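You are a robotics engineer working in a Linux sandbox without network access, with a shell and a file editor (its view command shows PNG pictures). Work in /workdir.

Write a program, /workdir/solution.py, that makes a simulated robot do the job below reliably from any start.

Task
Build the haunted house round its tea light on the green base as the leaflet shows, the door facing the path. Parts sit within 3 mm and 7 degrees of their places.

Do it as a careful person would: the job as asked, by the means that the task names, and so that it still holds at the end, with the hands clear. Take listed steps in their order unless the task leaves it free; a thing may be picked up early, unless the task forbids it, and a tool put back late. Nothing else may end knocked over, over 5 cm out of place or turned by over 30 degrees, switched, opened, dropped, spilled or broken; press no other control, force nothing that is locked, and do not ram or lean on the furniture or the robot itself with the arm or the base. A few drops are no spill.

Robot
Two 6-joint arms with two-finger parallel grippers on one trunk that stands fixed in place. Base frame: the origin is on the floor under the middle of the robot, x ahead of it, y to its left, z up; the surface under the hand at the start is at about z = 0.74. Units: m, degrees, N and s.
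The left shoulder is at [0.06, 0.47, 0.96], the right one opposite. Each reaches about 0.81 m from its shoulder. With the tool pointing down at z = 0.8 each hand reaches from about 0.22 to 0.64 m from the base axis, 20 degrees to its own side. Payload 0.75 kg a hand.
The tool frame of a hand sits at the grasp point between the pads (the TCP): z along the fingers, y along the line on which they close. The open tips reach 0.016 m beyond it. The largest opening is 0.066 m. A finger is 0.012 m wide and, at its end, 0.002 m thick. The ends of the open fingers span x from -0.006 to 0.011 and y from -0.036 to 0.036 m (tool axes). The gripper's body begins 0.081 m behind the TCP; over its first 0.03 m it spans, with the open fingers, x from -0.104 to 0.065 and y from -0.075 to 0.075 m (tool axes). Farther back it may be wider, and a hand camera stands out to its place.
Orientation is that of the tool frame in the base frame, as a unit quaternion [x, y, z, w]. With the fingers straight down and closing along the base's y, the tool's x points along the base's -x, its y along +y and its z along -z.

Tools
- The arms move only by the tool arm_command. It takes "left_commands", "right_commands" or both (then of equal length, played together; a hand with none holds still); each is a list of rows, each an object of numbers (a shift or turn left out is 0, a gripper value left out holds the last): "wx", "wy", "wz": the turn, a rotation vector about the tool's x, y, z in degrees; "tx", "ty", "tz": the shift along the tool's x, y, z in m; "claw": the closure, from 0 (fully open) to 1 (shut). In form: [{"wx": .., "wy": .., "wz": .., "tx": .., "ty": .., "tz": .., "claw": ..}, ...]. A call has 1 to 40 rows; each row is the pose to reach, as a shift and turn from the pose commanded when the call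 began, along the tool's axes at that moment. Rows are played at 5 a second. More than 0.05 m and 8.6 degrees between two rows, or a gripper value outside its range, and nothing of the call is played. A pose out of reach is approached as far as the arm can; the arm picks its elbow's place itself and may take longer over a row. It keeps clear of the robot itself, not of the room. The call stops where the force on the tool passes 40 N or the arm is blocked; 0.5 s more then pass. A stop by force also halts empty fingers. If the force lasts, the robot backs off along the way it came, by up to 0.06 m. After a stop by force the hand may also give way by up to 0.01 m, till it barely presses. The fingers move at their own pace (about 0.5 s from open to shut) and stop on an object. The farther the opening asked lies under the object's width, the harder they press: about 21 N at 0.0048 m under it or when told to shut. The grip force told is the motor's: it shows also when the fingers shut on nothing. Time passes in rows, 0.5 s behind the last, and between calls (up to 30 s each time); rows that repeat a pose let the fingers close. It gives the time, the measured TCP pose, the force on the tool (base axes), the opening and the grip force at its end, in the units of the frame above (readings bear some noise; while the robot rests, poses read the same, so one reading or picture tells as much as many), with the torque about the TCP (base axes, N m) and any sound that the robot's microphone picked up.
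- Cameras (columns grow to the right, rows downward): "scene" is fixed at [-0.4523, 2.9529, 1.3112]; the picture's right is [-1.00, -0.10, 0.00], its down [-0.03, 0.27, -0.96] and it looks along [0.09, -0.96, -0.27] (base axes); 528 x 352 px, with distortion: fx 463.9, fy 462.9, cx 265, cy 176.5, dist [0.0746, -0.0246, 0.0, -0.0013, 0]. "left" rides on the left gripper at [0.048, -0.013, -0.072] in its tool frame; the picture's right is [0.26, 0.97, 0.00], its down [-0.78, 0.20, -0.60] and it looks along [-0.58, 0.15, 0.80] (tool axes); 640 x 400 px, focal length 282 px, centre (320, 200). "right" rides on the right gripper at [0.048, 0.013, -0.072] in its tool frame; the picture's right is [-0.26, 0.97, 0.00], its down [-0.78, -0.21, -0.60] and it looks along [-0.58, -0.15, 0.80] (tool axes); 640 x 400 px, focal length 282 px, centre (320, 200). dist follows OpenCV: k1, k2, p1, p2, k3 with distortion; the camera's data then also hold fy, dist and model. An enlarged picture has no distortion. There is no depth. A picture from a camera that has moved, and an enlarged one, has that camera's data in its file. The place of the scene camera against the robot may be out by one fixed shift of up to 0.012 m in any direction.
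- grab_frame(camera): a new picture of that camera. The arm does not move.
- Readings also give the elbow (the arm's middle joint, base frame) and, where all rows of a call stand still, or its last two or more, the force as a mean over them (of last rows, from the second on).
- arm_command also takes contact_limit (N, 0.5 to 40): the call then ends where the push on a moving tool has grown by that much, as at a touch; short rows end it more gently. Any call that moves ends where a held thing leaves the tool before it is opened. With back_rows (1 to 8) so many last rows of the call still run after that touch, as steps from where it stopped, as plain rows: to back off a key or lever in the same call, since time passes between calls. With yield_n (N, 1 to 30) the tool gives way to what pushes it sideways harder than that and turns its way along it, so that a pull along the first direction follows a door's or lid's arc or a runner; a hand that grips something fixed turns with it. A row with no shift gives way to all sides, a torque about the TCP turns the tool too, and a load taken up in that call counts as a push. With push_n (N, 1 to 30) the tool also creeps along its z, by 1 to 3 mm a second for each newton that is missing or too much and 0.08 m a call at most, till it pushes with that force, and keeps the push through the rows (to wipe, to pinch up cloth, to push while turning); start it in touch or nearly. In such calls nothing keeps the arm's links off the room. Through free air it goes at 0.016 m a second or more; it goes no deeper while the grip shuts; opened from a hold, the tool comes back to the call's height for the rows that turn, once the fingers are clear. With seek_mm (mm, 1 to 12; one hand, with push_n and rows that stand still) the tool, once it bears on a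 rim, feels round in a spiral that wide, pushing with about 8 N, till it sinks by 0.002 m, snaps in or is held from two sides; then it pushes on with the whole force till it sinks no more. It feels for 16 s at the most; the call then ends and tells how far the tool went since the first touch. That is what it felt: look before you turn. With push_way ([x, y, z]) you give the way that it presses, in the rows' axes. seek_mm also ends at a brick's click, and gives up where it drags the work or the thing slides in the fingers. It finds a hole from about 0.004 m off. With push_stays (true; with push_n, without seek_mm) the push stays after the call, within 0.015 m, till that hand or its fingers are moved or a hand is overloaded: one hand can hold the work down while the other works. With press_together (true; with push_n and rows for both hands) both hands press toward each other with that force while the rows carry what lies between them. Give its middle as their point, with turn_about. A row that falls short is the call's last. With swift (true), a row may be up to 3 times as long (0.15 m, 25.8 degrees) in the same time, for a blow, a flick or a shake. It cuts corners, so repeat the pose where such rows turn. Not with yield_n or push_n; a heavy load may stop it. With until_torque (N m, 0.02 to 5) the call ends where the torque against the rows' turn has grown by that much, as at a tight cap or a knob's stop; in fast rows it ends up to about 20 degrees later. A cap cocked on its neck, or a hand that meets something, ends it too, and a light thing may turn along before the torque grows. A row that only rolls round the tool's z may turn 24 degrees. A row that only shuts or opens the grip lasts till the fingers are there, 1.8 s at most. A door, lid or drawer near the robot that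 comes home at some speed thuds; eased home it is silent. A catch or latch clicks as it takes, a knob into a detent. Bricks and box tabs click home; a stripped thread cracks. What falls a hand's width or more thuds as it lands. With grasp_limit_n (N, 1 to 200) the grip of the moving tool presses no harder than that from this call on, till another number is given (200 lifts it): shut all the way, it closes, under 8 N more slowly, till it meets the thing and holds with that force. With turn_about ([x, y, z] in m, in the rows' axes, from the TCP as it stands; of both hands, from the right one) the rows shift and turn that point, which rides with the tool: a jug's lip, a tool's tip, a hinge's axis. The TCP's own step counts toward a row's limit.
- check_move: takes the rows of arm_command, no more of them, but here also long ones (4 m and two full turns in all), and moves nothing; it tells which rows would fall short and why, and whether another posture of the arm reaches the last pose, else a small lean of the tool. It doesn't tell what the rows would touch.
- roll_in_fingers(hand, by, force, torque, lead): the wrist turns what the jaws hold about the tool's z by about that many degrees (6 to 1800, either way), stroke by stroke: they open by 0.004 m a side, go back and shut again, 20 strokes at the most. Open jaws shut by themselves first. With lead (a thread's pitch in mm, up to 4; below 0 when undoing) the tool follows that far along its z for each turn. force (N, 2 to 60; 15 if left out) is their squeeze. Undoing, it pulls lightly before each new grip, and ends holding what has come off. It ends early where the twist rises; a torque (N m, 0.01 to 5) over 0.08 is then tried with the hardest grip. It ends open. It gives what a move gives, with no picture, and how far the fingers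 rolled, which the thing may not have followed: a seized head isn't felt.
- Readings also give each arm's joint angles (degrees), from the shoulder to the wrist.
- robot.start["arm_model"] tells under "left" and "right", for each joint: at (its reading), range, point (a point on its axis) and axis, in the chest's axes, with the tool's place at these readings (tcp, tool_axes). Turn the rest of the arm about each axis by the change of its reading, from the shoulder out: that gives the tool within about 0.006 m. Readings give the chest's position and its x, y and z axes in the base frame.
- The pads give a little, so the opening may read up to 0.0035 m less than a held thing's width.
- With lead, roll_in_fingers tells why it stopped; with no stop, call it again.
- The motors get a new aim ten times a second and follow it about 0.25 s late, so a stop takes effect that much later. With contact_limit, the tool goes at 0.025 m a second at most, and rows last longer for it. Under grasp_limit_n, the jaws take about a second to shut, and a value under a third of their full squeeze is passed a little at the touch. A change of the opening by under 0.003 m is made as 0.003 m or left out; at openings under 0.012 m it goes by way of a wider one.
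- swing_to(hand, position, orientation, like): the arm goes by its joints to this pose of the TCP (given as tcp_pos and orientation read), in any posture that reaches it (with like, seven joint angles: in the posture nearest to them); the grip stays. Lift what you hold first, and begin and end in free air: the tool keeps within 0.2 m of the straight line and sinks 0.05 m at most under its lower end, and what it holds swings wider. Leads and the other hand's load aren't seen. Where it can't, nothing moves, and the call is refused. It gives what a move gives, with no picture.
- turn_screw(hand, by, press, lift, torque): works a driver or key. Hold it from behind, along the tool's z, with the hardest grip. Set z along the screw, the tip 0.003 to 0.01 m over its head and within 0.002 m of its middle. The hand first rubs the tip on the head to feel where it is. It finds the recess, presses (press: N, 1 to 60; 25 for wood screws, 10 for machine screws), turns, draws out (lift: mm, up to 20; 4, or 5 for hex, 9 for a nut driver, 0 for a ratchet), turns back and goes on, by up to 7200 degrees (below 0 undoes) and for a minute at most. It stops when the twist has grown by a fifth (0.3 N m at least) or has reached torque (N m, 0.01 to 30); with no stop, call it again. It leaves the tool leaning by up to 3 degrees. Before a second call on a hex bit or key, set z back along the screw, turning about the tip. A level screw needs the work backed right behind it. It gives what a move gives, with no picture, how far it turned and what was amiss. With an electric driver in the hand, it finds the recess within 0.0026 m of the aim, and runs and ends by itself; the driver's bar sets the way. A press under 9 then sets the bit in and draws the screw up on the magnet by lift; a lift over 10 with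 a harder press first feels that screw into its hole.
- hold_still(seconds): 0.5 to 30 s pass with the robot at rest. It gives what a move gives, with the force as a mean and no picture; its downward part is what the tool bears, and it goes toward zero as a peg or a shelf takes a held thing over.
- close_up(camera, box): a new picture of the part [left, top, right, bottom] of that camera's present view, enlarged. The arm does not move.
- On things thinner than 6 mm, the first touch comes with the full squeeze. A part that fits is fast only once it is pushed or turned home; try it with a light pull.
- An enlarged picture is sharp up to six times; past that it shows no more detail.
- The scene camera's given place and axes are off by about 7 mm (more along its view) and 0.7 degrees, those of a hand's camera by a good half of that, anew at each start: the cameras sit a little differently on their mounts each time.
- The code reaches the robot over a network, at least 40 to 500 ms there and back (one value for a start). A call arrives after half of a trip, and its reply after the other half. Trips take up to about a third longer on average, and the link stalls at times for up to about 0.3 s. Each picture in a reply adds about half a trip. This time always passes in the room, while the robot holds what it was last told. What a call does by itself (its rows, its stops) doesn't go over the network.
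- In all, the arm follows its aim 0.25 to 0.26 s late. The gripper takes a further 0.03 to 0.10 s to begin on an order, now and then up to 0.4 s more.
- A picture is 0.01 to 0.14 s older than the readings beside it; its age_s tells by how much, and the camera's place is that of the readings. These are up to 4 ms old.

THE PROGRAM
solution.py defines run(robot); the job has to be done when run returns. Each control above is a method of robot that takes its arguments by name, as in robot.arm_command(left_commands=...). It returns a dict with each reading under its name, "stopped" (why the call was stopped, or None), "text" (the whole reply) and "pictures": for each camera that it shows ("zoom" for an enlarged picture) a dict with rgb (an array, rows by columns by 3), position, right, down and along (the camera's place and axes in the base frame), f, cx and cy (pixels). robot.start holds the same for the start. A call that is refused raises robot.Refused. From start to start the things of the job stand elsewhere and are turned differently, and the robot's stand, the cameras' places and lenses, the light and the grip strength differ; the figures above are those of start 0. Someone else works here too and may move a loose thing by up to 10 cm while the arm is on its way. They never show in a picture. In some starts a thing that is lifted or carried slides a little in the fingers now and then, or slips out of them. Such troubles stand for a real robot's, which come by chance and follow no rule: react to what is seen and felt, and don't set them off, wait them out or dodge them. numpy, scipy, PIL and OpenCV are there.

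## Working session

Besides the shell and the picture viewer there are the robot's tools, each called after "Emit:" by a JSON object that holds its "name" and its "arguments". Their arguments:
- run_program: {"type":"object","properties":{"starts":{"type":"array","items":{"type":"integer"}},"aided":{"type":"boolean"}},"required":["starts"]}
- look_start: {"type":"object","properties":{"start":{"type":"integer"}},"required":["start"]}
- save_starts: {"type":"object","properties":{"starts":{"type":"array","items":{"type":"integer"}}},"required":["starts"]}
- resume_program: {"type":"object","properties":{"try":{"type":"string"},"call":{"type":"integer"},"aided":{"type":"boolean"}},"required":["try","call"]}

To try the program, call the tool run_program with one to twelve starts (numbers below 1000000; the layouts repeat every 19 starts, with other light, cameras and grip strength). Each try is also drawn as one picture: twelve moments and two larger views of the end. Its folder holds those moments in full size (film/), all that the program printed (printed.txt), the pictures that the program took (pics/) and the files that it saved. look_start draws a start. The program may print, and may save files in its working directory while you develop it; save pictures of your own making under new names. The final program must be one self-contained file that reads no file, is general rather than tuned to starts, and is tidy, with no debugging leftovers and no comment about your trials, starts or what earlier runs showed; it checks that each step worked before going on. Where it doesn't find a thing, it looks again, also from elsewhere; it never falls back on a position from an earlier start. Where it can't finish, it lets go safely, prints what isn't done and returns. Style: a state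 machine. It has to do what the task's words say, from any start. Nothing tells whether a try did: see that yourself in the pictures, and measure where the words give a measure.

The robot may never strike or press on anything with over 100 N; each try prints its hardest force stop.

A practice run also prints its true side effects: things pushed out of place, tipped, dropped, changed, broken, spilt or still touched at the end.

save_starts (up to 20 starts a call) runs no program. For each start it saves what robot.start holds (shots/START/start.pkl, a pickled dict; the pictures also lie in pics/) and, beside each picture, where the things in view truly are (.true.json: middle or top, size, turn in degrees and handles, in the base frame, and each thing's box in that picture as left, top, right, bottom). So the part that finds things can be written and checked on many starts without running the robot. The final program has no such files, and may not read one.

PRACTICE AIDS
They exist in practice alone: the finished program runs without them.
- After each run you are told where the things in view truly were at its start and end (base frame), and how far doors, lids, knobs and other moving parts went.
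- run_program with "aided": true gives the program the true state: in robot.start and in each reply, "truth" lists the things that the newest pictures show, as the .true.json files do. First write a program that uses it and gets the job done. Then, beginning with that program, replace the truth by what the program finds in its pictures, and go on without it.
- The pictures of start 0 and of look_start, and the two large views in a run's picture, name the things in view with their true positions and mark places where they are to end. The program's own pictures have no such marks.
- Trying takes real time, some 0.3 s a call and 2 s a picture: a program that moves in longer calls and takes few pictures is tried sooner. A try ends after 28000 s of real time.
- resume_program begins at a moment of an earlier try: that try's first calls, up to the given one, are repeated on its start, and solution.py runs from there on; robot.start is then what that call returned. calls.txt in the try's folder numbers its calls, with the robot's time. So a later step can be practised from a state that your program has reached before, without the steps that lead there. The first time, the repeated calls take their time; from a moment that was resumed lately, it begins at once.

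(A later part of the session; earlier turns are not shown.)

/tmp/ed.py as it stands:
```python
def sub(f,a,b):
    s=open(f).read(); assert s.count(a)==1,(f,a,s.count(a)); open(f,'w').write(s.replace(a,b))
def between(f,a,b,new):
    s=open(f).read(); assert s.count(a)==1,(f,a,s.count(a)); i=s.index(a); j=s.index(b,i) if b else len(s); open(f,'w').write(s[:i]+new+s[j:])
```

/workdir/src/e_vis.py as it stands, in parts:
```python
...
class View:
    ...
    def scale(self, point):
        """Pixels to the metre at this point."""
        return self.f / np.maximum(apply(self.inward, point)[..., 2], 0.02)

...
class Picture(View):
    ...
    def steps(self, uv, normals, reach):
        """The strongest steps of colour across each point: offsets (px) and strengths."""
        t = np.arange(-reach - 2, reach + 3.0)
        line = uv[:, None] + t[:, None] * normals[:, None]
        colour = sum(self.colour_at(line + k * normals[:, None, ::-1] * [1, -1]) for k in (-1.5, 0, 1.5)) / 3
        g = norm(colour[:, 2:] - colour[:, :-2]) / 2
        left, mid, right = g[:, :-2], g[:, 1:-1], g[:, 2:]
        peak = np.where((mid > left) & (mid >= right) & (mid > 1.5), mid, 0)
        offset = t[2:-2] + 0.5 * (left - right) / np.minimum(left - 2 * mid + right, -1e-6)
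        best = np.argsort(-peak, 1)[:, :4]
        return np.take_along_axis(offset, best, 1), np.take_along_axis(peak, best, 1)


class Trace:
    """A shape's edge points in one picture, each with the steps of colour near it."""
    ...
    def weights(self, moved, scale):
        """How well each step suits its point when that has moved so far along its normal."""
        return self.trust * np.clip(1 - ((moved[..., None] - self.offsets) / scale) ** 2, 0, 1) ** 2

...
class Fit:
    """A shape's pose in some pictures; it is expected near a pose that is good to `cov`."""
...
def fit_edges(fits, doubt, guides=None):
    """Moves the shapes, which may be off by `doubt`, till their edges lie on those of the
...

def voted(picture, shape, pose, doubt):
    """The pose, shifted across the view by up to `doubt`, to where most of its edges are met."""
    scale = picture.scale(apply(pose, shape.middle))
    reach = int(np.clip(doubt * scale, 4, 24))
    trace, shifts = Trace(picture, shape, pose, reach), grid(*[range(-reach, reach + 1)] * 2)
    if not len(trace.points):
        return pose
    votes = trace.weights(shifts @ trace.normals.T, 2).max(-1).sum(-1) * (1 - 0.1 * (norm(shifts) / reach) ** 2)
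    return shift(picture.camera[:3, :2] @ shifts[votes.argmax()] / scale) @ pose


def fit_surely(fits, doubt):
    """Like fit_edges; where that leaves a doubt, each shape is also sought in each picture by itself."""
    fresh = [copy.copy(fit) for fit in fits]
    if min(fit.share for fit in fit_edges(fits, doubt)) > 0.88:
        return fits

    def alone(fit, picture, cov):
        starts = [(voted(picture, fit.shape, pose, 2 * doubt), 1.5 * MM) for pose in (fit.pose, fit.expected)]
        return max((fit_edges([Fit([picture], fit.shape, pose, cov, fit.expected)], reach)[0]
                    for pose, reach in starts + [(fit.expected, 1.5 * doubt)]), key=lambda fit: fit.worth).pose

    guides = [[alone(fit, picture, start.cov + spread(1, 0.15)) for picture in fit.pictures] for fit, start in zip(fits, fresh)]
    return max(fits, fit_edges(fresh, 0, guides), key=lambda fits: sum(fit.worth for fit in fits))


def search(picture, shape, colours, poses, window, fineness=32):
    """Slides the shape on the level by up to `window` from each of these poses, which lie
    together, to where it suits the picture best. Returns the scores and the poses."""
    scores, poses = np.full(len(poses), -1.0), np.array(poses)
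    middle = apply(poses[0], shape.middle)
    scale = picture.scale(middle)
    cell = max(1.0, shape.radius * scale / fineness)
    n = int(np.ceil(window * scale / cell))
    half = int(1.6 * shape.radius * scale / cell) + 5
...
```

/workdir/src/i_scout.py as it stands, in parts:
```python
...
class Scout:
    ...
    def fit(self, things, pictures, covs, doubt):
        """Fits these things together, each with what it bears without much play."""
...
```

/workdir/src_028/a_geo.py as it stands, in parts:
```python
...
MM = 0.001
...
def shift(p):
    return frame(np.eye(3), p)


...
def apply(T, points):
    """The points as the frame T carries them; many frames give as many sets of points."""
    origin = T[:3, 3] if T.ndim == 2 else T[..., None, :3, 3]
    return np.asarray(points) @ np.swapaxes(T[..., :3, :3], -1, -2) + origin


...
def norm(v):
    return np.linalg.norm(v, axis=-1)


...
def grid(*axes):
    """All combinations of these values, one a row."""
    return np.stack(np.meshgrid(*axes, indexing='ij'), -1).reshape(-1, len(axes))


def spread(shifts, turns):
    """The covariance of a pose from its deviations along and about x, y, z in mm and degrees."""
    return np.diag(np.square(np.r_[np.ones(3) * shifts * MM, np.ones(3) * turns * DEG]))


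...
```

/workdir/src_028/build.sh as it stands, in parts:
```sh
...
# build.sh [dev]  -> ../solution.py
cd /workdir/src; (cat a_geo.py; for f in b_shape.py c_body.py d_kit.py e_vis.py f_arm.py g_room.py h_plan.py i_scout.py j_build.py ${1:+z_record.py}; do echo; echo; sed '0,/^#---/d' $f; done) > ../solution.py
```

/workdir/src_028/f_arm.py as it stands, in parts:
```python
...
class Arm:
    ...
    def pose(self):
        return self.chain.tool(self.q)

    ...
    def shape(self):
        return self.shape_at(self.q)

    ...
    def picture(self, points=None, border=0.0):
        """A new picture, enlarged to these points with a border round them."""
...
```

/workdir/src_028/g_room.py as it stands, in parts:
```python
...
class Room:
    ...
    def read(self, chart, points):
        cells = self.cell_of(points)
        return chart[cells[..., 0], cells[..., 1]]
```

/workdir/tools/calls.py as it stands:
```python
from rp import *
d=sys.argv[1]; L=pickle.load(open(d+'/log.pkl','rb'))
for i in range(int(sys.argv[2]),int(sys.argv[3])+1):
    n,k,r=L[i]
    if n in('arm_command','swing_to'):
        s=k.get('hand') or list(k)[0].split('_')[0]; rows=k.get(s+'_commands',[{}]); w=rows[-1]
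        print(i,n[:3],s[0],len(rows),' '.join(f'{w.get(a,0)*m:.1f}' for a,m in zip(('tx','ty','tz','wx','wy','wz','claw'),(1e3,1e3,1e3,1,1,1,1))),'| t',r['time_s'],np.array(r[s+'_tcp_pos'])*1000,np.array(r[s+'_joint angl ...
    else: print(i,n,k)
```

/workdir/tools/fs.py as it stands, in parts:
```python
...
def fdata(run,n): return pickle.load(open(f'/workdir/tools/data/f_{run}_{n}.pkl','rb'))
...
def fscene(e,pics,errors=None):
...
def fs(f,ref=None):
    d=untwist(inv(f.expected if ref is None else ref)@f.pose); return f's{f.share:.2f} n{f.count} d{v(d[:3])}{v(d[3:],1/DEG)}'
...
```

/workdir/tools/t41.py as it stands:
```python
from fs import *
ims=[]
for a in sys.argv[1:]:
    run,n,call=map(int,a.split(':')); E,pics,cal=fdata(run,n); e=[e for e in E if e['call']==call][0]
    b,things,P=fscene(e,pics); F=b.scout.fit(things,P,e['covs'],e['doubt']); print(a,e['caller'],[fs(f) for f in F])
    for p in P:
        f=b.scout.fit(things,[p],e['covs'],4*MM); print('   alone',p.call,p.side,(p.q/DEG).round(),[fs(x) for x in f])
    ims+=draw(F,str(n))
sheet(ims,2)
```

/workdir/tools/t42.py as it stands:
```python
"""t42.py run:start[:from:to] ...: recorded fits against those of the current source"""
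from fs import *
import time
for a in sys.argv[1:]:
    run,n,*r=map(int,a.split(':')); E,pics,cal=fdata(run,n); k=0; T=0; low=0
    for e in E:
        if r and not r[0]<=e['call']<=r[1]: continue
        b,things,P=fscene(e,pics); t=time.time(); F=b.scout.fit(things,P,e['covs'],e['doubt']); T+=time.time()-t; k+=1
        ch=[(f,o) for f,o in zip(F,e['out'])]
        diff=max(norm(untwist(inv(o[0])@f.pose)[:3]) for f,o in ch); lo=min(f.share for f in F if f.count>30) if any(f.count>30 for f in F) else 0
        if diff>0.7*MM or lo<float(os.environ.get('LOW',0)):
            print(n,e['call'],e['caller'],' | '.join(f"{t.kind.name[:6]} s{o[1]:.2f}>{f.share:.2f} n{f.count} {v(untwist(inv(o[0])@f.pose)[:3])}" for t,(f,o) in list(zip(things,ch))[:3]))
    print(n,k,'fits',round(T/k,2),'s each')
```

```bash
cd /workdir/tools; export OMP_NUM_THREADS=1; cat > t43.py <<'EOF'
from fs import *
import e_vis
plain=e_vis.fit_edges
def fe(fits,doubt,guides=None):
    r=plain(fits,doubt,guides); print('     ',[p.call for p in fits[0].pictures],round(doubt*1000,1),'G' if guides else '',[fs(f) for f in r]); return r
for a in sys.argv[1:]:
    run,n,call,k=map(int,a.split(':')); E,pics,cal=fdata(run,n); e=[e for e in E if e['call']==call][k]
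    b,things,P=fscene(e,pics); print(a,[round(p.scale(things[0].pose[:3,3])/1000,2) for p in P]); e_vis.fit_edges=fe; F=b.scout.fit(things,P,e['covs'],e['doubt']); e_vis.fit_edges=plain
EOF
python t43.py 28:123:265:0 28:114:215:-1 28:114:611:-1 28:114:558:-1
```

```text
28:123:265:0 [np.float64(1.98), np.float64(1.64)]
      [264, 265] 2.5  ['s0.80 n213 d[0.5 -0.1 0.3][-0.1 -0.1 -0.1]', 's0.78 n1136 d[0.4 -0.3 0.4][-0.1 0.2 0.1]']
      [264] 1.5  ['s0.92 n93 d[1.0 -0.3 -1.6][0.1 0.5 -0.4]']
      [264] 1.5  ['s0.92 n92 d[1.0 -0.3 -1.7][0.1 0.5 -0.4]']
      [264] 3.8  ['s0.91 n93 d[1.0 -0.3 -1.6][0.1 0.5 -0.3]']
      [265] 1.5  ['s0.92 n115 d[2.8 1.0 -2.8][-0.0 -0.1 0.1]']
      [265] 1.5  ['s0.91 n116 d[2.7 1.0 -2.8][-0.0 -0.1 0.1]']
      [265] 3.8  ['s0.69 n119 d[-0.8 -0.6 1.5][0.3 0.3 0.6]']
      [264] 1.5  ['s0.63 n338 d[0.2 -4.7 -0.5][-0.5 -1.1 0.6]']
      [264] 1.5  ['s0.57 n341 d[-2.0 -4.6 -0.1][-0.4 -0.1 0.0]']
      [264] 3.8  ['s0.40 n349 d[0.3 -0.5 0.4][0.1 -0.1 0.1]']
      [265] 1.5  ['s0.94 n790 d[0.3 -1.5 0.1][0.0 0.1 -0.2]']
      [265] 1.5  ['s0.94 n789 d[0.3 -1.5 0.1][0.0 0.1 -0.2]']
      [265] 3.8  ['s0.95 n789 d[0.3 -1.5 0.1][0.0 0.1 -0.2]']
      [264, 265] 0 G ['s0.91 n210 d[0.9 -0.3 -1.4][0.1 0.4 -0.1]', 's0.83 n1125 d[-0.1 -4.6 -0.1][-0.4 0.0 0.1]']
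28:114:215:-1 [np.float64(1.84), np.float64(2.06)]
      [214, 215] 2.0  ['s0.79 n251 d[-0.2 0.2 -0.2][0.1 0.2 0.3]', 's0.64 n1087 d[-0.4 1.0 0.2][0.0 -0.0 -0.1]']
      [214] 1.5  ['s0.76 n80 d[-0.3 0.1 -0.6][0.2 0.3 0.2]']
      [214] 1.5  ['s0.79 n80 d[-0.4 0.1 -0.6][0.2 0.2 0.3]']
      [214] 3.0  ['s0.76 n80 d[-0.3 0.1 -0.6][0.2 0.3 0.2]']
      [215] 1.5  ['s0.80 n159 d[1.5 -0.6 -0.2][0.2 0.2 0.4]']
      [215] 1.5  ['s0.77 n162 d[1.8 0.5 0.6][1.5 -0.2 0.5]']
      [215] 3.0  ['s0.78 n161 d[1.8 0.4 -0.5][1.2 -0.2 0.4]']
      [214] 1.5  ['s0.93 n310 d[-0.4 1.0 0.2][-0.1 -0.0 -0.0]']
      [214] 1.5  ['s0.92 n309 d[-0.4 1.0 0.2][-0.1 -0.1 -0.0]']
      [214] 3.0  ['s0.94 n311 d[-0.4 1.0 0.2][-0.1 -0.0 -0.0]']
      [215] 1.5  ['s0.63 n766 d[2.6 2.4 -0.7][-0.4 0.2 0.4]']
      [215] 1.5  ['s0.61 n769 d[2.6 2.4 -0.5][-0.4 0.2 0.4]']
      [215] 3.0  ['s0.54 n780 d[0.6 0.5 1.7][0.1 0.1 -0.4]']
      [214, 215] 0 G ['s0.75 n257 d[-0.7 -0.1 -0.7][0.1 0.5 0.2]', 's0.71 n1076 d[-0.3 1.0 0.1][-0.1 0.1 0.1]']
28:114:611:-1 [np.float64(1.9), np.float64(2.77)]
      [610, 611] 2.0  ['s0.81 n174 d[0.2 -0.4 -1.3][-0.4 0.1 -0.0]', 's0.26 n304 d[-1.0 1.1 0.7][0.0 -0.2 0.6]']
      [610] 1.5  ['s0.77 n52 d[0.6 -0.4 -0.1][-0.1 -0.9 -0.0]']
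      [610] 1.5  ['s0.76 n51 d[0.6 -0.4 -0.1][-0.1 -0.9 0.0]']
      [610] 3.0  ['s0.76 n51 d[0.6 -0.4 -0.1][-0.1 -1.0 0.0]']
      [611] 1.5  ['s0.83 n126 d[0.8 -0.5 -0.3][-0.5 0.1 0.0]']
      [611] 1.5  ['s0.82 n126 d[0.8 -0.5 -0.3][-0.5 0.1 0.0]']
      [611] 3.0  ['s0.83 n126 d[0.8 -0.5 -0.3][-0.5 0.1 0.0]']
      [610] 1.5  ['s0.67 n17 d[0.1 1.1 0.5][-0.1 -0.0 0.7]']
      [610] 1.5  ['s0.78 n23 d[3.0 0.9 0.6][-0.1 -0.1 1.1]']
      [610] 3.0  ['s0.67 n17 d[0.1 1.1 0.5][-0.1 -0.0 0.6]']
      [611] 1.5  ['s0.66 n288 d[-0.3 2.8 -0.2][0.2 -0.3 0.4]']
      [611] 1.5  ['s0.65 n288 d[-0.3 2.8 -0.2][0.2 -0.4 0.5]']
      [611] 3.0  ['s0.66 n288 d[-0.3 2.9 -0.2][0.2 -0.4 0.5]']
      [610, 611] 0 G ['s0.82 n182 d[-0.6 -1.0 0.6][-0.6 0.1 0.0]', 's0.66 n307 d[-1.4 1.2 -0.1][0.1 -0.4 0.4]']
28:114:558:-1 [np.float64(1.6), np.float64(3.16), np.float64(3.03)]
      [555, 556, 558] 2.5  ['s0.44 n732 d[0.2 -0.6 -1.4][-0.4 -0.2 0.2]', 's0.44 n221 d[1.6 -1.5 -0.2][-0.8 -2.6 -1.4]']
      [555] 1.5  ['s0.87 n113 d[-0.6 -0.4 -1.8][0.1 0.2 0.3]']
      [555] 1.5  ['s0.86 n114 d[-0.7 -0.4 -1.7][0.1 0.2 0.3]']
      [555] 3.8  ['s0.87 n115 d[-0.7 -0.4 -1.7][0.1 0.2 0.3]']
      [556] 1.5  ['s0.52 n307 d[2.8 1.9 -5.3][-0.1 -0.2 1.1]']
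      [556] 1.5  ['s0.32 n303 d[-2.8 0.2 2.0][0.4 0.8 -0.1]']
      [556] 3.8  ['s0.35 n320 d[-5.3 3.0 4.7][0.4 0.9 -0.1]']
      [558] 1.5  ['s0.75 n294 d[-1.3 -0.3 -2.8][1.1 0.2 0.5]']
      [558] 1.5  ['s0.76 n294 d[-1.3 -0.3 -2.8][1.1 0.2 0.5]']
      [558] 3.8  ['s0.75 n293 d[-1.3 -0.3 -2.8][1.1 0.2 0.5]']
      [555] 1.5  ['s0.84 n69 d[0.2 -2.1 -4.5][-0.5 -0.7 0.0]']
      [555] 1.5  ['s0.85 n69 d[0.2 -2.1 -4.5][-0.5 -0.8 -0.0]']
      [555] 3.8  ['s0.85 n69 d[0.2 -2.1 -4.5][-0.6 -0.8 -0.1]']
      [556] 1.5  ['s0.36 n82 d[-0.7 -2.1 0.8][2.1 0.7 -0.8]']
      [556] 1.5  ['s0.35 n85 d[0.0 -3.6 2.8][0.2 1.4 -0.3]']
      [556] 3.8  ['s0.36 n82 d[-0.6 -2.2 0.8][2.1 0.7 -0.8]']
      [558] 1.5  ['s0.93 n70 d[-1.1 -1.6 -3.8][-0.1 0.7 0.3]']
      [558] 1.5  ['s0.93 n70 d[-1.1 -1.6 -3.8][-0.1 0.7 0.3]']
      [558] 3.8  ['s0.56 n69 d[4.8 -1.6 -4.5][-0.4 -4.4 -0.4]']
      [555, 556, 558] 0 G ['s0.67 n712 d[1.0 -0.2 -1.9][0.9 0.1 0.4]', 's0.37 n229 d[-3.1 -1.9 4.5][1.1 3.1 1.4]']
```

```bash
cd /workdir/src; cat > /tmp/e1.py <<'EOF'
exec(open('/tmp/ed.py').read())
s=open('e_vis.py').read()
a=s.index('def voted('); b=s.index('def search(picture')
s=s[:a]+'''def voted(picture, shape, pose, doubt):
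    """The pose, shifted across the view by up to `doubt`, to where most of its edges are met."""
    scale = picture.scale(apply(pose, shape.middle))
    reach = int(np.clip(doubt * scale, 6, 32))
    trace, shifts = Trace(picture, shape, pose, reach), grid(*[np.arange(-reach, reach + 1, 1.5)] * 2)
    if not len(trace.points):
        return pose
    votes = trace.weights(shifts @ trace.normals.T, 2.5).max(-1).sum(-1) * (1 - 0.1 * (norm(shifts) / reach) ** 2)
    return shift(picture.camera[:3, :2] @ shifts[votes.argmax()] / scale) @ pose


def fit_alone(fit, picture, doubt):
    """The best pose of a shape in one picture, whose camera may be well off."""
    def fitted(pose, reach):
        return fit_edges([Fit([picture], fit.shape, pose, fit.cov + spread(2, 0.3), fit.expected)], reach)[0]

    best = fitted(fit.expected, 1.5 * doubt)
    for pose, window in ((fit.expected, 9 * MM), (None, 6 * MM)):
        again = fitted(voted(picture, fit.shape, best.pose if pose is None else pose, window), 2 * MM)
        best = max(best, again, key=lambda fit: fit.worth)
    return best.pose


def fit_surely(fits, doubt):
    """Like fit_edges; where that leaves a doubt, each shape is also sought in each picture by itself."""
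    fresh = [copy.copy(fit) for fit in fits]
    if min(fit.share for fit in fit_edges(fits, doubt)) > 0.88:
        return fits
    guides = [[fit_alone(fit, picture, doubt) for picture in fit.pictures] for fit in fresh]
    return max(fits, fit_edges(fresh, 0, guides), key=lambda fits: sum(fit.worth for fit in fits))


'''+s[b:]
open('e_vis.py','w').write(s)
sub('e_vis.py',"best = np.argsort(-peak, 1)[:, :4]","best = np.argsort(-peak, 1)[:, :max(4, reach // 4)]")
EOF
python /tmp/e1.py; cd ../tools; export OMP_NUM_THREADS=1; python t43.py 28:123:265:0 28:114:215:-1 28:114:611:-1 28:114:558:-1 | grep -v '\] [0-9.]*  \[.s.*\]$'; python t43.py 28:123:265:0 28:114:215:-1 28:114:611:-1 28:114:558:-1 | grep ' G '; ls data/f_*
```

```text
28:123:265:0 [np.float64(1.98), np.float64(1.64)]
      [264, 265] 0 G ['s0.91 n210 d[0.8 -0.3 -1.4][0.1 0.4 -0.1]', 's0.83 n1125 d[-0.2 -4.6 -0.1][-0.4 0.0 0.1]']
28:114:215:-1 [np.float64(1.84), np.float64(2.06)]
      [214, 215] 0 G ['s0.88 n253 d[-0.2 0.3 0.3][-0.0 0.3 0.4]', 's0.95 n1068 d[-0.4 1.0 0.1][-0.1 0.1 -0.0]']
28:114:611:-1 [np.float64(1.9), np.float64(2.77)]
      [610, 611] 0 G ['s0.81 n177 d[-0.5 -1.0 0.5][-0.6 0.0 -0.0]', 's0.90 n313 d[3.0 1.4 -0.1][-0.0 -0.1 0.1]']
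28:114:558:-1 [np.float64(1.6), np.float64(3.16), np.float64(3.03)]
      [555, 556, 558] 0 G ['s0.87 n717 d[-0.2 -0.3 -2.6][0.9 0.1 0.5]', 's0.92 n206 d[-0.0 -1.2 -2.6][0.5 0.0 0.0]']
      [264, 265] 0 G ['s0.91 n210 d[0.8 -0.3 -1.4][0.1 0.4 -0.1]', 's0.83 n1125 d[-0.2 -4.6 -0.1][-0.4 0.0 0.1]']
      [214, 215] 0 G ['s0.88 n253 d[-0.2 0.3 0.3][-0.0 0.3 0.4]', 's0.95 n1068 d[-0.4 1.0 0.1][-0.1 0.1 -0.0]']
      [610, 611] 0 G ['s0.81 n177 d[-0.5 -1.0 0.5][-0.6 0.0 -0.0]', 's0.90 n313 d[3.0 1.4 -0.1][-0.0 -0.1 0.1]']
      [555, 556, 558] 0 G ['s0.87 n717 d[-0.2 -0.3 -2.6][0.9 0.1 0.5]', 's0.92 n206 d[-0.0 -1.2 -2.6][0.5 0.0 0.0]']
data/f_28_114.pkl
data/f_28_123.pkl
```

```bash
cd /workdir/tools; export OMP_NUM_THREADS=1; python t43.py 28:123:265:0 28:123:280:0;  python t41.py 28:123:265 28:123:280; cat /tmp/fits_117.log | tail -3
```

```text
28:123:265:0 [np.float64(1.98), np.float64(1.64)]
      [264, 265] 2.5  ['s0.80 n213 d[0.5 -0.1 0.3][-0.1 -0.1 -0.1]', 's0.78 n1136 d[0.4 -0.3 0.4][-0.1 0.2 0.1]']
      [264] 3.8  ['s0.90 n94 d[1.0 -0.3 -1.7][0.1 0.5 -0.3]']
      [264] 2.0  ['s0.92 n92 d[1.0 -0.3 -1.8][0.1 0.5 -0.4]']
      [264] 2.0  ['s0.89 n93 d[1.0 -0.3 -1.6][0.1 0.5 -0.4]']
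      [265] 3.8  ['s0.68 n122 d[0.2 -1.6 0.3][-0.1 -0.2 0.5]']
      [265] 2.0  ['s0.89 n119 d[2.6 1.2 -2.7][-0.0 -0.1 0.2]']
      [265] 2.0  ['s0.90 n118 d[2.5 1.2 -2.6][0.0 -0.0 0.2]']
      [264] 3.8  ['s0.38 n349 d[0.4 -0.6 0.0][-0.1 -0.1 0.1]']
      [264] 2.0  ['s0.61 n341 d[0.3 -4.8 -0.6][-0.6 -1.3 0.6]']
      [264] 2.0  ['s0.60 n342 d[0.3 -4.8 -0.6][-0.5 -1.3 0.5]']
      [265] 3.8  ['s0.95 n789 d[0.3 -1.5 0.2][0.0 0.1 -0.2]']
      [265] 2.0  ['s0.95 n789 d[0.3 -1.5 0.1][0.0 0.1 -0.2]']
      [265] 2.0  ['s0.95 n790 d[0.3 -1.5 0.2][0.0 0.1 -0.2]']
      [264, 265] 0 G ['s0.91 n210 d[0.8 -0.3 -1.4][0.1 0.4 -0.1]', 's0.83 n1125 d[-0.2 -4.6 -0.1][-0.4 0.0 0.1]']
28:123:280:0 [np.float64(1.99), np.float64(1.63)]
      [279, 280] 2.5  ['s0.78 n220 d[-0.3 -0.3 -0.5][-0.2 -0.1 0.0]', 's0.79 n1130 d[-0.2 0.0 0.4][-0.2 0.2 0.0]']
      [279] 3.8  ['s0.89 n93 d[0.2 -0.5 -2.4][0.1 0.5 -0.2]']
      [279] 2.0  ['s0.89 n94 d[0.2 -0.5 -2.4][0.1 0.5 -0.3]']
      [279] 2.0  ['s0.87 n93 d[0.2 -0.4 -2.4][0.1 0.5 -0.3]']
      [280] 3.8  ['s0.71 n120 d[-0.5 -1.5 -0.5][0.0 -0.1 0.7]']
      [280] 2.0  ['s0.89 n119 d[2.0 1.2 -3.5][-0.0 -0.1 0.2]']
      [280] 2.0  ['s0.90 n120 d[2.0 1.1 -3.5][-0.0 -0.1 0.2]']
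      [279] 3.8  ['s0.42 n343 d[-0.2 -0.3 0.2][0.0 -0.1 0.1]']
      [279] 2.0  ['s0.94 n328 d[-0.1 -4.2 0.4][-0.2 0.4 -0.2]']
      [279] 2.0  ['s0.93 n330 d[-0.1 -4.2 0.4][-0.2 0.4 -0.2]']
      [280] 3.8  ['s0.94 n784 d[-0.0 -1.0 0.2][0.0 0.1 -0.2]']
      [280] 2.0  ['s0.94 n785 d[-0.0 -1.0 0.3][0.0 0.1 -0.2]']
      [280] 2.0  ['s0.94 n784 d[-0.0 -1.0 0.3][0.0 0.1 -0.2]']
      [279, 280] 0 G ['s0.89 n214 d[0.5 -0.5 -2.2][0.0 0.2 -0.1]', 's0.94 n1123 d[-0.0 -4.2 0.3][-0.1 0.2 -0.3]']
28:123:265 sight ['s0.91 n210 d[0.8 -0.3 -1.4][0.1 0.4 -0.1]', 's0.83 n1125 d[-0.2 -4.6 -0.1][-0.4 0.0 0.1]']
   alone 264 right [56. 46. 59.  0. 77. 67.] ['s0.91 n93 d[1.0 -0.3 -1.7][0.1 0.5 -0.3]', 's0.60 n344 d[0.3 -4.8 -0.6][-0.4 -1.2 0.5]']
   alone 265 left [-65. -28. 132.  -0.  42.  11.] ['s0.92 n115 d[3.0 0.7 -3.2][0.1 0.0 0.1]', 's0.95 n790 d[0.3 -1.5 0.1][0.0 0.1 -0.2]']
28:123:280 sight ['s0.89 n214 d[0.5 -0.5 -2.2][0.0 0.2 -0.1]', 's0.94 n1123 d[-0.0 -4.2 0.3][-0.1 0.2 -0.3]']
   alone 279 right [56. 46. 59.  0. 77. 68.] ['s0.89 n93 d[0.2 -0.5 -2.3][0.1 0.5 -0.3]', 's0.93 n331 d[-0.0 -4.2 0.4][-0.2 0.4 -0.2]']
   alone 280 left [-65. -28. 132.  -0.  42.  11.] ['s0.90 n117 d[2.4 0.8 -3.9][0.1 -0.0 0.1]', 's0.94 n786 d[-0.0 -1.0 0.3][0.0 0.1 -0.2]']
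```

View /workdir/tools/pics/a.png

```text
The path /workdir/tools/pics/a.png does not exist. Please provide a valid path.
```

```bash
cd /workdir/tools; grep -n "def sheet" -A8 rp.py; ls -t /workdir/pics | head -3
```

```text
45:def sheet(ims,cols,out='/workdir/pics/a.png',sc=1):
46-    ims=[cv2.resize(i,None,fx=sc,fy=sc,interpolation=cv2.INTER_AREA) if sc!=1 else i for i in ims]
47-    H=max(i.shape[0] for i in ims);W=max(i.shape[1] for i in ims)
48-    S=np.zeros((H*((len(ims)+cols-1)//cols),W*cols,3),np.uint8)
49-    for k,i in enumerate(ims): S[H*(k//cols):H*(k//cols)+i.shape[0],W*(k%cols):W*(k%cols)+i.shape[1]]=i
50-    if os.path.exists(out): os.remove(out)
51-    Image.fromarray(S).save(out)
52-def overlay(P,items,text='',spacing=3,im=None):
53-    from a_geo import apply
a.png
fall.png
b.png
```

View /workdir/pics/a.png

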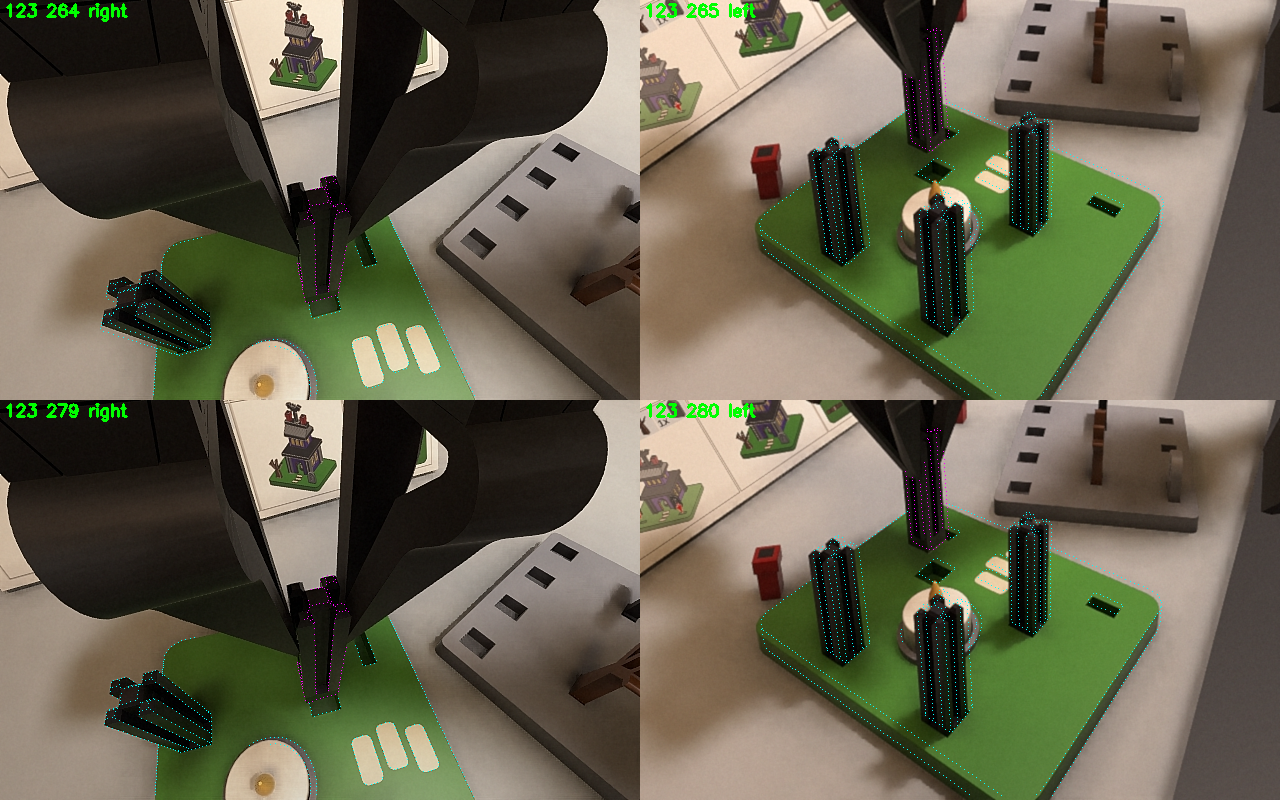

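```bash
cd /workdir/src; cat > /tmp/e1.py <<'EOF'
exec(open('/tmp/ed.py').read())
s=open('e_vis.py').read()
a=s.index('def voted('); b=s.index('def fit_surely(')
s=s[:a]+'''def voted(picture, shape, pose, doubt):
    """The pose, shifted across the view by up to `doubt` to the few places where most of its edges are met."""
    scale = picture.scale(apply(pose, shape.middle))
    reach = int(np.clip(doubt * scale, 6, 32))
    trace, shifts = Trace(picture, shape, pose, reach), grid(*[np.arange(-reach, reach + 1, 1.5)] * 2)
    if len(trace.points):
        votes = trace.weights(shifts @ trace.normals.T, 2.5).max(-1).sum(-1) * (1 - 0.1 * (norm(shifts) / reach) ** 2)
        for _ in range(3):
            best = shifts[votes.argmax()]
            votes[norm(shifts - best) < 4] = 0
            yield shift(picture.camera[:3, :2] @ best / scale) @ pose


def fit_alone(fit, picture, doubt):
    """The best pose of a shape in one picture, whose camera may be well off."""
    def fitted(pose, reach):
        return fit_edges([Fit([picture], fit.shape, pose, fit.cov + spread(2, 0.3), fit.expected)], reach)[0]

    best = fitted(fit.expected, 1.5 * doubt)
    for first in (True, False):
        for pose in voted(picture, fit.shape, fit.expected if first else best.pose, 9 * MM):
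            if best.share < 0.88:
                best = max(best, fitted(pose, 2 * MM), key=lambda fit: fit.worth)
    return best.pose


'''+s[b:]
open('e_vis.py','w').write(s)
EOF
python /tmp/e1.py; cd ../tools; export OMP_NUM_THREADS=1; python t43.py 28:123:265:0 28:114:215:-1 28:114:611:-1 28:114:558:-1 | grep ' G '; LOW=0.75 python t42.py 28:123 28:114 | tail -70; ls data/f_*
```

```text
      [264, 265] 0 G ['s0.92 n212 d[1.2 -0.3 -1.4][0.1 0.2 -0.2]', 's0.94 n1122 d[0.5 -4.5 0.1][-0.1 0.2 -0.3]']
      [214, 215] 0 G ['s0.88 n253 d[-0.2 0.3 0.3][-0.0 0.3 0.4]', 's0.95 n1068 d[-0.4 1.0 0.1][-0.1 0.1 -0.0]']
      [610, 611] 0 G ['s0.82 n178 d[-0.5 -1.0 0.5][-0.7 0.0 -0.0]', 's0.90 n313 d[3.0 1.4 -0.1][-0.0 -0.1 0.1]']
      [555, 556, 558] 0 G ['s0.87 n717 d[-0.2 -0.3 -2.6][0.9 0.1 0.5]', 's0.92 n206 d[-0.0 -1.2 -2.6][0.5 0.0 0.0]']
123 222 refit base s0.46>0.94 n1021 [-1.1 3.2 1.9]
123 236 sight post s0.78>0.89 n214 [0.7 -0.2 -1.5] | base s0.77>0.94 n1107 [0.1 -4.3 0.0]
123 250 sight post s0.78>0.90 n213 [0.8 -0.2 -1.6] | base s0.78>0.94 n1129 [0.2 -4.3 -0.2]
123 265 sight post s0.80>0.92 n212 [0.8 -0.2 -1.7] | base s0.78>0.94 n1122 [0.2 -4.2 -0.3]
123 280 sight post s0.78>0.89 n214 [0.9 -0.2 -1.7] | base s0.79>0.94 n1123 [0.2 -4.3 -0.1]
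123 292 sight post s0.78>0.90 n213 [0.7 -0.1 -1.2] | base s0.78>0.94 n1119 [0.2 -4.3 -0.2]
123 32 fits 0.17 s each
114 165 gauge base s0.50>0.97 n733 [-0.1 -0.1 -0.3] | post s0.91>0.91 n345 [0.3 0.0 1.9]
114 198 refit base s0.51>0.96 n968 [1.2 1.0 -5.5]
114 198 gauge base s0.60>0.95 n964 [-0.1 0.1 -0.2] | post s0.85>0.88 n362 [0.6 0.9 3.3]
114 235 refit base s0.66>0.97 n1156 [0.2 0.1 -4.7]
114 269 gauge base s0.53>0.93 n1471 [0.1 -0.1 -0.3] | post s0.77>0.88 n267 [-0.3 0.1 1.0]
114 309 gauge base s0.70>0.88 n1069 [0.0 -0.1 -0.1] | window s0.71>0.80 n108 [6.1 -2.1 3.2]
114 311 gauge base s0.76>0.87 n1899 [0.0 0.0 0.0] | window s0.81>0.84 n230 [-0.6 -2.0 2.0]
114 313 refit wall h s0.68>0.88 n440 [-2.4 -0.1 0.2]
114 325 sight window s0.77>0.81 n162 [-2.9 -0.1 -0.2] | base s0.80>0.88 n912 [0.1 -4.3 0.1]
114 347 gauge base s0.56>0.86 n904 [-0.0 -2.9 -0.1]
114 347 refit base s0.55>0.87 n621 [0.5 -0.7 -4.2]
114 347 gauge base s0.88>0.88 n928 [0.0 0.0 0.0] | window s0.66>0.66 n118 [0.0 0.0 0.0]
114 361 sight window s0.46>0.74 n172 [-1.0 0.6 -7.7] | base s0.87>0.87 n976 [0.0 0.1 0.1]
114 361 sight window s0.75>0.73 n172 [0.1 0.1 3.7] | base s0.67>0.87 n973 [-0.0 -0.1 -0.2]
114 379 gauge base s0.68>0.84 n1071 [-0.0 -0.0 -0.0] | window s0.62>0.72 n77 [0.2 -1.2 0.7]
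114 396 sight door w s0.71>0.87 n175 [-0.2 0.2 1.1] | base s0.63>0.86 n724 [-0.1 -0.0 0.0]
114 396 sight door w s0.87>0.87 n175 [-0.4 0.4 3.5] | base s0.62>0.87 n726 [-0.0 -0.0 -0.1]
114 399 sight door w s0.83>0.83 n200 [-0.3 0.1 1.7] | base s0.58>0.82 n808 [-0.2 0.0 0.3]
114 399 refit base s0.43>0.79 n616 [-1.6 1.9 -4.0]
114 399 sight door w s0.84>0.83 n200 [-0.2 0.1 1.8] | base s0.61>0.82 n845 [-0.2 -0.0 0.2]
114 458 refit base s0.42>0.91 n442 [-1.2 -3.2 -1.6]
114 535 refit base s0.12>0.17 n2 [2.2 2.6 0.0]
114 535 sight chimne s0.62>0.87 n127 [0.2 -0.2 -0.6] | roof s0.91>0.91 n431 [0.1 0.0 0.7]
114 556 gauge roof s0.39>0.93 n435 [0.0 0.1 -0.4] | chimne s0.60>0.89 n145 [-0.3 0.4 1.3]
114 558 gauge roof s0.44>0.87 n717 [-0.4 0.3 -1.2] | chimne s0.44>0.92 n206 [-1.8 0.2 -2.3]
114 560 gauge roof s0.44>0.83 n963 [0.0 0.3 -0.9] | chimne s0.33>0.94 n269 [1.1 -2.9 -1.7]
114 561 gauge roof s0.75>0.75 n225 [0.0 0.0 0.0]
114 561 gauge roof s0.74>0.74 n213 [-0.0 0.0 0.0] | chimne s0.94>0.94 n66 [-0.1 -0.0 0.1]
114 564 refit post h s0.75>0.75 n218 [0.0 0.0 0.0]
114 576 sight bat s0.83>0.83 n185 [0.2 -0.0 -0.1] | roof s0.72>0.95 n288 [3.1 0.1 0.2]
114 576 sight bat s0.83>0.83 n185 [0.2 -0.0 -0.1] | roof s0.72>0.95 n287 [3.1 0.0 0.1]
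114 592 sight bat s0.72>0.84 n183 [0.0 0.0 1.4] | roof s0.33>0.93 n301 [1.4 0.3 -0.7]
114 592 sight bat s0.84>0.84 n181 [0.1 -0.0 -0.1] | roof s0.71>0.93 n299 [3.1 0.1 0.2]
114 608 sight bat s0.84>0.83 n184 [-0.7 -0.7 1.7] | roof s0.34>0.95 n303 [1.1 0.3 -0.9]
114 608 sight bat s0.84>0.83 n184 [-0.7 -0.7 1.7] | roof s0.33>0.95 n303 [1.1 0.2 -1.0]
114 611 sight bat s0.82>0.81 n178 [-0.6 -0.4 1.6] | roof s0.26>0.90 n313 [4.1 0.1 -1.1]
114 611 sight bat s0.81>0.82 n178 [-0.7 -0.6 1.8] | roof s0.26>0.90 n313 [4.0 0.3 -0.8]
114 614 sight bat s0.83>0.83 n163 [0.0 -0.1 0.1] | roof s0.68>0.93 n279 [2.9 -0.1 0.2]
114 614 sight bat s0.83>0.83 n163 [-0.0 -0.1 0.1] | roof s0.68>0.93 n279 [2.9 -0.1 0.2]
114 634 sight bat s0.83>0.83 n176 [0.1 -0.1 -0.0] | roof s0.70>0.93 n271 [3.6 -0.1 0.1]
114 634 sight bat s0.83>0.83 n176 [0.1 -0.1 -0.0] | roof s0.70>0.93 n271 [3.6 -0.1 0.1]
114 106 fits 0.37 s each
data/f_28_114.pkl
data/f_28_117.pkl
data/f_28_123.pkl
```

```bash
cd /workdir/tools; export OMP_NUM_THREADS=1; LOW=0.78 python t42.py 28:117:0:420 | tail -50; python calls.py ../runs/028_start117 258 290 | cut -c1-220
```

```text
117 245 gauge base s0.66>0.91 n922 [0.0 -0.1 0.0] | window s0.67>0.87 n102 [-1.1 -2.4 -0.9]
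117 261 sight window s0.88>0.96 n208 [4.0 0.2 1.2] | base s0.70>0.91 n897 [0.1 -0.2 -0.3]
117 261 sight window s0.79>0.97 n207 [4.3 -0.0 0.7] | base s0.71>0.91 n898 [0.1 -0.1 -0.3]
117 285 gauge base s0.64>0.69 n1035 [-0.1 -0.2 -0.4]
117 285 gauge base s0.62>0.70 n1079 [0.1 0.2 0.3] | window s0.44>0.43 n144 [-1.6 3.2 6.2]
117 287 gauge base s0.64>0.71 n1790 [0.0 0.1 0.2]
117 287 gauge base s0.64>0.64 n1796 [0.2 0.5 0.8] | window s0.34>0.35 n219 [-7.3 4.0 0.0]
117 289 gauge base s0.65>0.69 n2756 [0.0 0.0 0.1]
117 289 gauge base s0.65>0.65 n2750 [0.0 0.0 0.0] | window s0.35>0.35 n328 [0.0 0.0 0.0]
117 290 gauge base s0.56>0.56 n803 [0.0 0.0 0.0]
117 290 refit base s0.56>0.56 n796 [0.0 0.0 0.0]
117 290 gauge base s0.56>0.56 n793 [0.0 0.0 0.0] | window s0.29>0.29 n152 [0.0 0.0 0.0]
117 329 sight window s0.59>0.59 n145 [0.0 0.0 0.0] | base s0.79>0.79 n894 [0.0 0.0 0.0]
117 329 sight window s0.47>0.52 n132 [-1.3 -0.2 3.8] | base s0.77>0.79 n893 [0.0 -0.0 -0.0]
117 335 gauge base s0.87>0.87 n990 [0.0 0.0 0.1] | window s0.34>0.53 n163 [-6.2 4.3 -0.7]
117 337 gauge base s0.85>0.85 n1656 [0.0 0.0 0.0] | window s0.37>0.37 n240 [0.0 0.0 0.0]
117 339 gauge base s0.84>0.84 n2371 [-0.0 -0.0 -0.0] | window s0.34>0.37 n324 [-1.3 3.1 -3.3]
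117 340 gauge base s0.72>0.72 n887 [0.0 0.0 0.0]
117 340 gauge base s0.72>0.71 n910 [0.0 0.0 0.0] | window s0.37>0.37 n141 [3.1 1.0 -2.3]
117 345 refit window s0.74>0.82 n88 [3.5 0.6 0.1]
117 356 sight window s0.54>0.88 n198 [-0.5 -0.7 -8.8] | base s0.84>0.84 n1102 [-0.0 0.0 0.1]
117 374 sight window s0.91>0.91 n85 [0.0 0.0 0.0] | base s0.74>0.74 n1114 [0.0 0.0 0.0]
117 374 sight window s0.89>0.90 n86 [0.0 0.0 0.1] | base s0.74>0.73 n1110 [-0.0 0.0 0.0]
117 410 sight window s0.97>0.97 n203 [0.0 0.0 0.0] | base s0.74>0.74 n979 [0.0 0.0 0.0]
117 410 sight window s0.97>0.97 n205 [0.0 0.0 0.0] | base s0.75>0.75 n980 [0.0 0.0 0.0]
117 63 fits 0.47 s each
258 arm l 40 245.4 96.4 -49.6 0.1 1.6 145.0 0.0 | t 554.9 [364.8  71.1 898. ] [52.3 33.3 72.2  0.9 75.  13. ] F [ 4.4 -5.1 -2. ] w 0.0038 33.0  
259 arm l 12 78.1 -88.9 -12.2 0.5 -0.5 40.7 0.0 | t 558.0 [247.6  52.9 912.6] [ 65.5  23.4  85.9   0.8  70.7 -14.6] F [ 2.5 -4.3 -0.7] w 0.0038 33.0  
260 grab_frame {'camera': 'left'}
261 close_up {'camera': 'right', 'box': [229, 38, 491, 202]}
262 arm l 8 5.2 0.3 29.5 0.2 3.2 -1.0 0.0 | t 561.6 [247.2  55.3 902.2] [ 65.7  24.3  86.5   0.1  70.1 -13.7] F [-0.2 -0.1  2. ] w 0.0038 32.6  
263 arm l 2 -0.1 0.0 5.3 0.0 0.0 0.0 0.0 | t 562.8 [247.   55.8 897. ] [ 65.7  24.6  87.1   0.1  69.2 -13.7] F [ 0.6 -0.6  0.7] w 0.0038 33.0  
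264 arm l 1 0.2 -0.0 4.8 0.0 0.0 0.0 0.0 | t 564.1 [246.9  55.7 892.4] [ 65.7  24.9  87.5   0.1  68.5 -13.7] F [ 0.8 -1.3  2.1] w 0.0038 33.0  
265 arm l 1 -2.7 0.4 -0.7 0.0 0.0 0.0 0.0 | t 565.1 [246.7  56.3 888.2] [ 65.7  25.5  87.5   0.1  68.4 -13.7] F [-3.1  4.3 -0.1] w 0.0038 32.8  
266 arm l 1 -0.5 -0.7 0.5 0.0 0.0 0.0 0.0 | t 566.1 [246.4  55.9 887.4] [ 65.7  25.6  87.5   0.1  68.5 -13.7] F [-1.6  3.6  0. ] w 0.0038 33.5  
267 arm l 1 1.6 -0.2 2.2 0.0 0.0 0.0 0.0 | t 567.1 [246.5  55.3 887.4] [ 65.7  25.6  87.4   0.1  68.3 -13.6] F [ 1.2 -0.3  1. ] w 0.0038 32.8  
268 arm l 1 -2.4 0.6 -0.3 0.0 0.0 0.0 0.0 | t 568.1 [246.4  55.2 885.6] [ 65.8  25.9  87.4   0.1  68.3 -13.6] F [-1.5  4.6 -0.2] w 0.0038 32.8  
269 arm l 1 -0.5 0.1 1.6 0.0 0.0 0.0 0.0 | t 569.1 [246.5  55.1 884.7] [ 65.8  26.   87.3   0.1  68.3 -13.6] F [-0.8  3.4  0.4] w 0.0038 32.7  
270 arm l 1 -0.7 0.1 1.3 0.0 0.0 0.0 0.0 | t 570.1 [246.9  54.4 884.5] [ 65.8  26.1  87.2   0.1  68.3 -13.6] F [-1.6  4.4  1.5] w 0.0038 33.1  
271 arm l 1 3.8 -0.7 0.3 0.0 0.0 0.0 0.0 | t 571.1 [246.9  53.8 884.4] [ 65.8  26.1  87.2   0.1  68.  -13.6] F [ 2.3 -4.  10.4] w 0.0038 33.3  
272 arm l 1 1.3 -0.3 1.7 0.0 0.0 0.0 0.0 | t 572.2 [246.9  54.  883.2] [ 65.8  26.1  87.5   0.1  67.5 -13.6] F [ 1.7 -3.9 10.9] w 0.0038 33.0  
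273 arm l 2 2.3 0.1 8.7 0.0 0.0 0.0 0.0 | t 573.4 [245.9  55.9 877.7] [ 65.8  25.9  89.1   0.1  65.8 -13.6] F [ 2.1 -4.  10.2] w 0.004 33.1  
274 arm l 4 3.4 -0.6 24.5 0.0 0.0 0.0 0.0 | t 575.0 [245.6  56.7 862.1] [ 65.8  26.3  91.7   0.1  61.4 -13.6] F [ 1.8 -4.9  9.7] w 0.004 33.1  
275 arm l 4 0.7 0.1 15.0 0.0 0.0 0.0 0.0 | t 576.7 [245.3  57.1 845.5] [ 65.8  27.8  92.7   0.1  59.1 -13.6] F [ 2.3 -4.8  8.6] w 0.004 33.0  
276 arm l 4 -5.0 1.1 12.8 0.0 0.0 0.0 0.0 | t 578.3 [244.3  60.1 825. ] [ 65.7  30.2  93.1   0.1  57.8 -13.8] F [-1.1  2.5  5.8] w 0.0038 33.0  
277 arm l 2 -5.1 1.4 5.7 0.0 0.0 0.0 0.0 | t 579.5 [246.6  54.8 821.9] [ 65.7  31.3  91.8   0.1  57.7 -13.8] F [-3.3  6.3  9.8] w 0.004 32.6  
278 arm l 1 3.1 -0.8 -7.0 0.0 0.0 0.0 0.0 | t 580.6 [246.6  54.6 821.9] [ 65.8  31.3  91.7   0.2  57.8 -13.8] F [ 0.  -1.9  5.6] w 0.0038 32.5  
279 arm l 1 2.5 -0.3 3.1 0.0 0.0 0.0 0.0 | t 581.7 [246.5  54.9 821.8] [ 65.8  31.3  91.9   0.2  57.6 -13.7] F [ 1.5 -5.9 10.5] w 0.0038 33.0  
280 arm l 1 1.5 -0.3 2.4 0.0 0.0 0.0 0.0 | t 582.7 [246.1  55.4 821.9] [ 65.8  30.9  92.5   0.2  57.  -13.7] F [ 2.5 -6.7 11.4] w 0.0038 33.0  
281 arm l 1 0.0 0.0 0.0 0.0 0.0 0.0 0.8 | t 584.7 [246.6  55.6 822.1] [ 65.8  30.9  92.5   0.   56.9 -13.6] F [-0.1  1.1 -0.4] w 0.0158 0.0  
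282 arm l 9 -9.4 1.9 -73.8 -0.8 -3.2 0.1 0.0 | t 587.4 [246.3  55.  870.8] [ 65.8  26.5  89.5   0.2  64.6 -13.7] F [-0.2  0.4 -2.2] w 0.0158 0.1  
283 arm l 1 0.0 0.0 0.0 0.0 0.0 0.0 0.0 | t 588.8 [246.5  54.7 872.9] [ 65.8  26.2  89.5   0.2  64.6 -13.7] F [ 0.7 -1.4 -1.9] w 0.0659 0.1  
284 grab_frame {'camera': 'left'}
285 close_up {'camera': 'right', 'box': [257, 38, 519, 201]}
286 arm l 8 38.9 98.6 -114.2 17.0 4.6 22.4 0.0 | t 592.9 [ 336.2  111.  1003.5] [ 48.   28.7  61.2  10.3 103.1 -52.9] F [-4.6  5.9 -1.7] w 0.0659 0.1  
287 close_up {'camera': 'left', 'box': [183, 0, 510, 204]}
288 arm l 9 -4.5 76.9 114.8 18.9 -16.7 27.6 0.0 | t 596.4 [374.3  96.4 870.3] [ 39.1  54.3  48.   28.6 106.6 -88. ] F [-4.8  4.7  0.6] w 0.0659 0.2  
289 close_up {'camera': 'left', 'box': [186, 0, 545, 224]}
290 close_up {'camera': 'left', 'box': [155, 66, 403, 221]}
```

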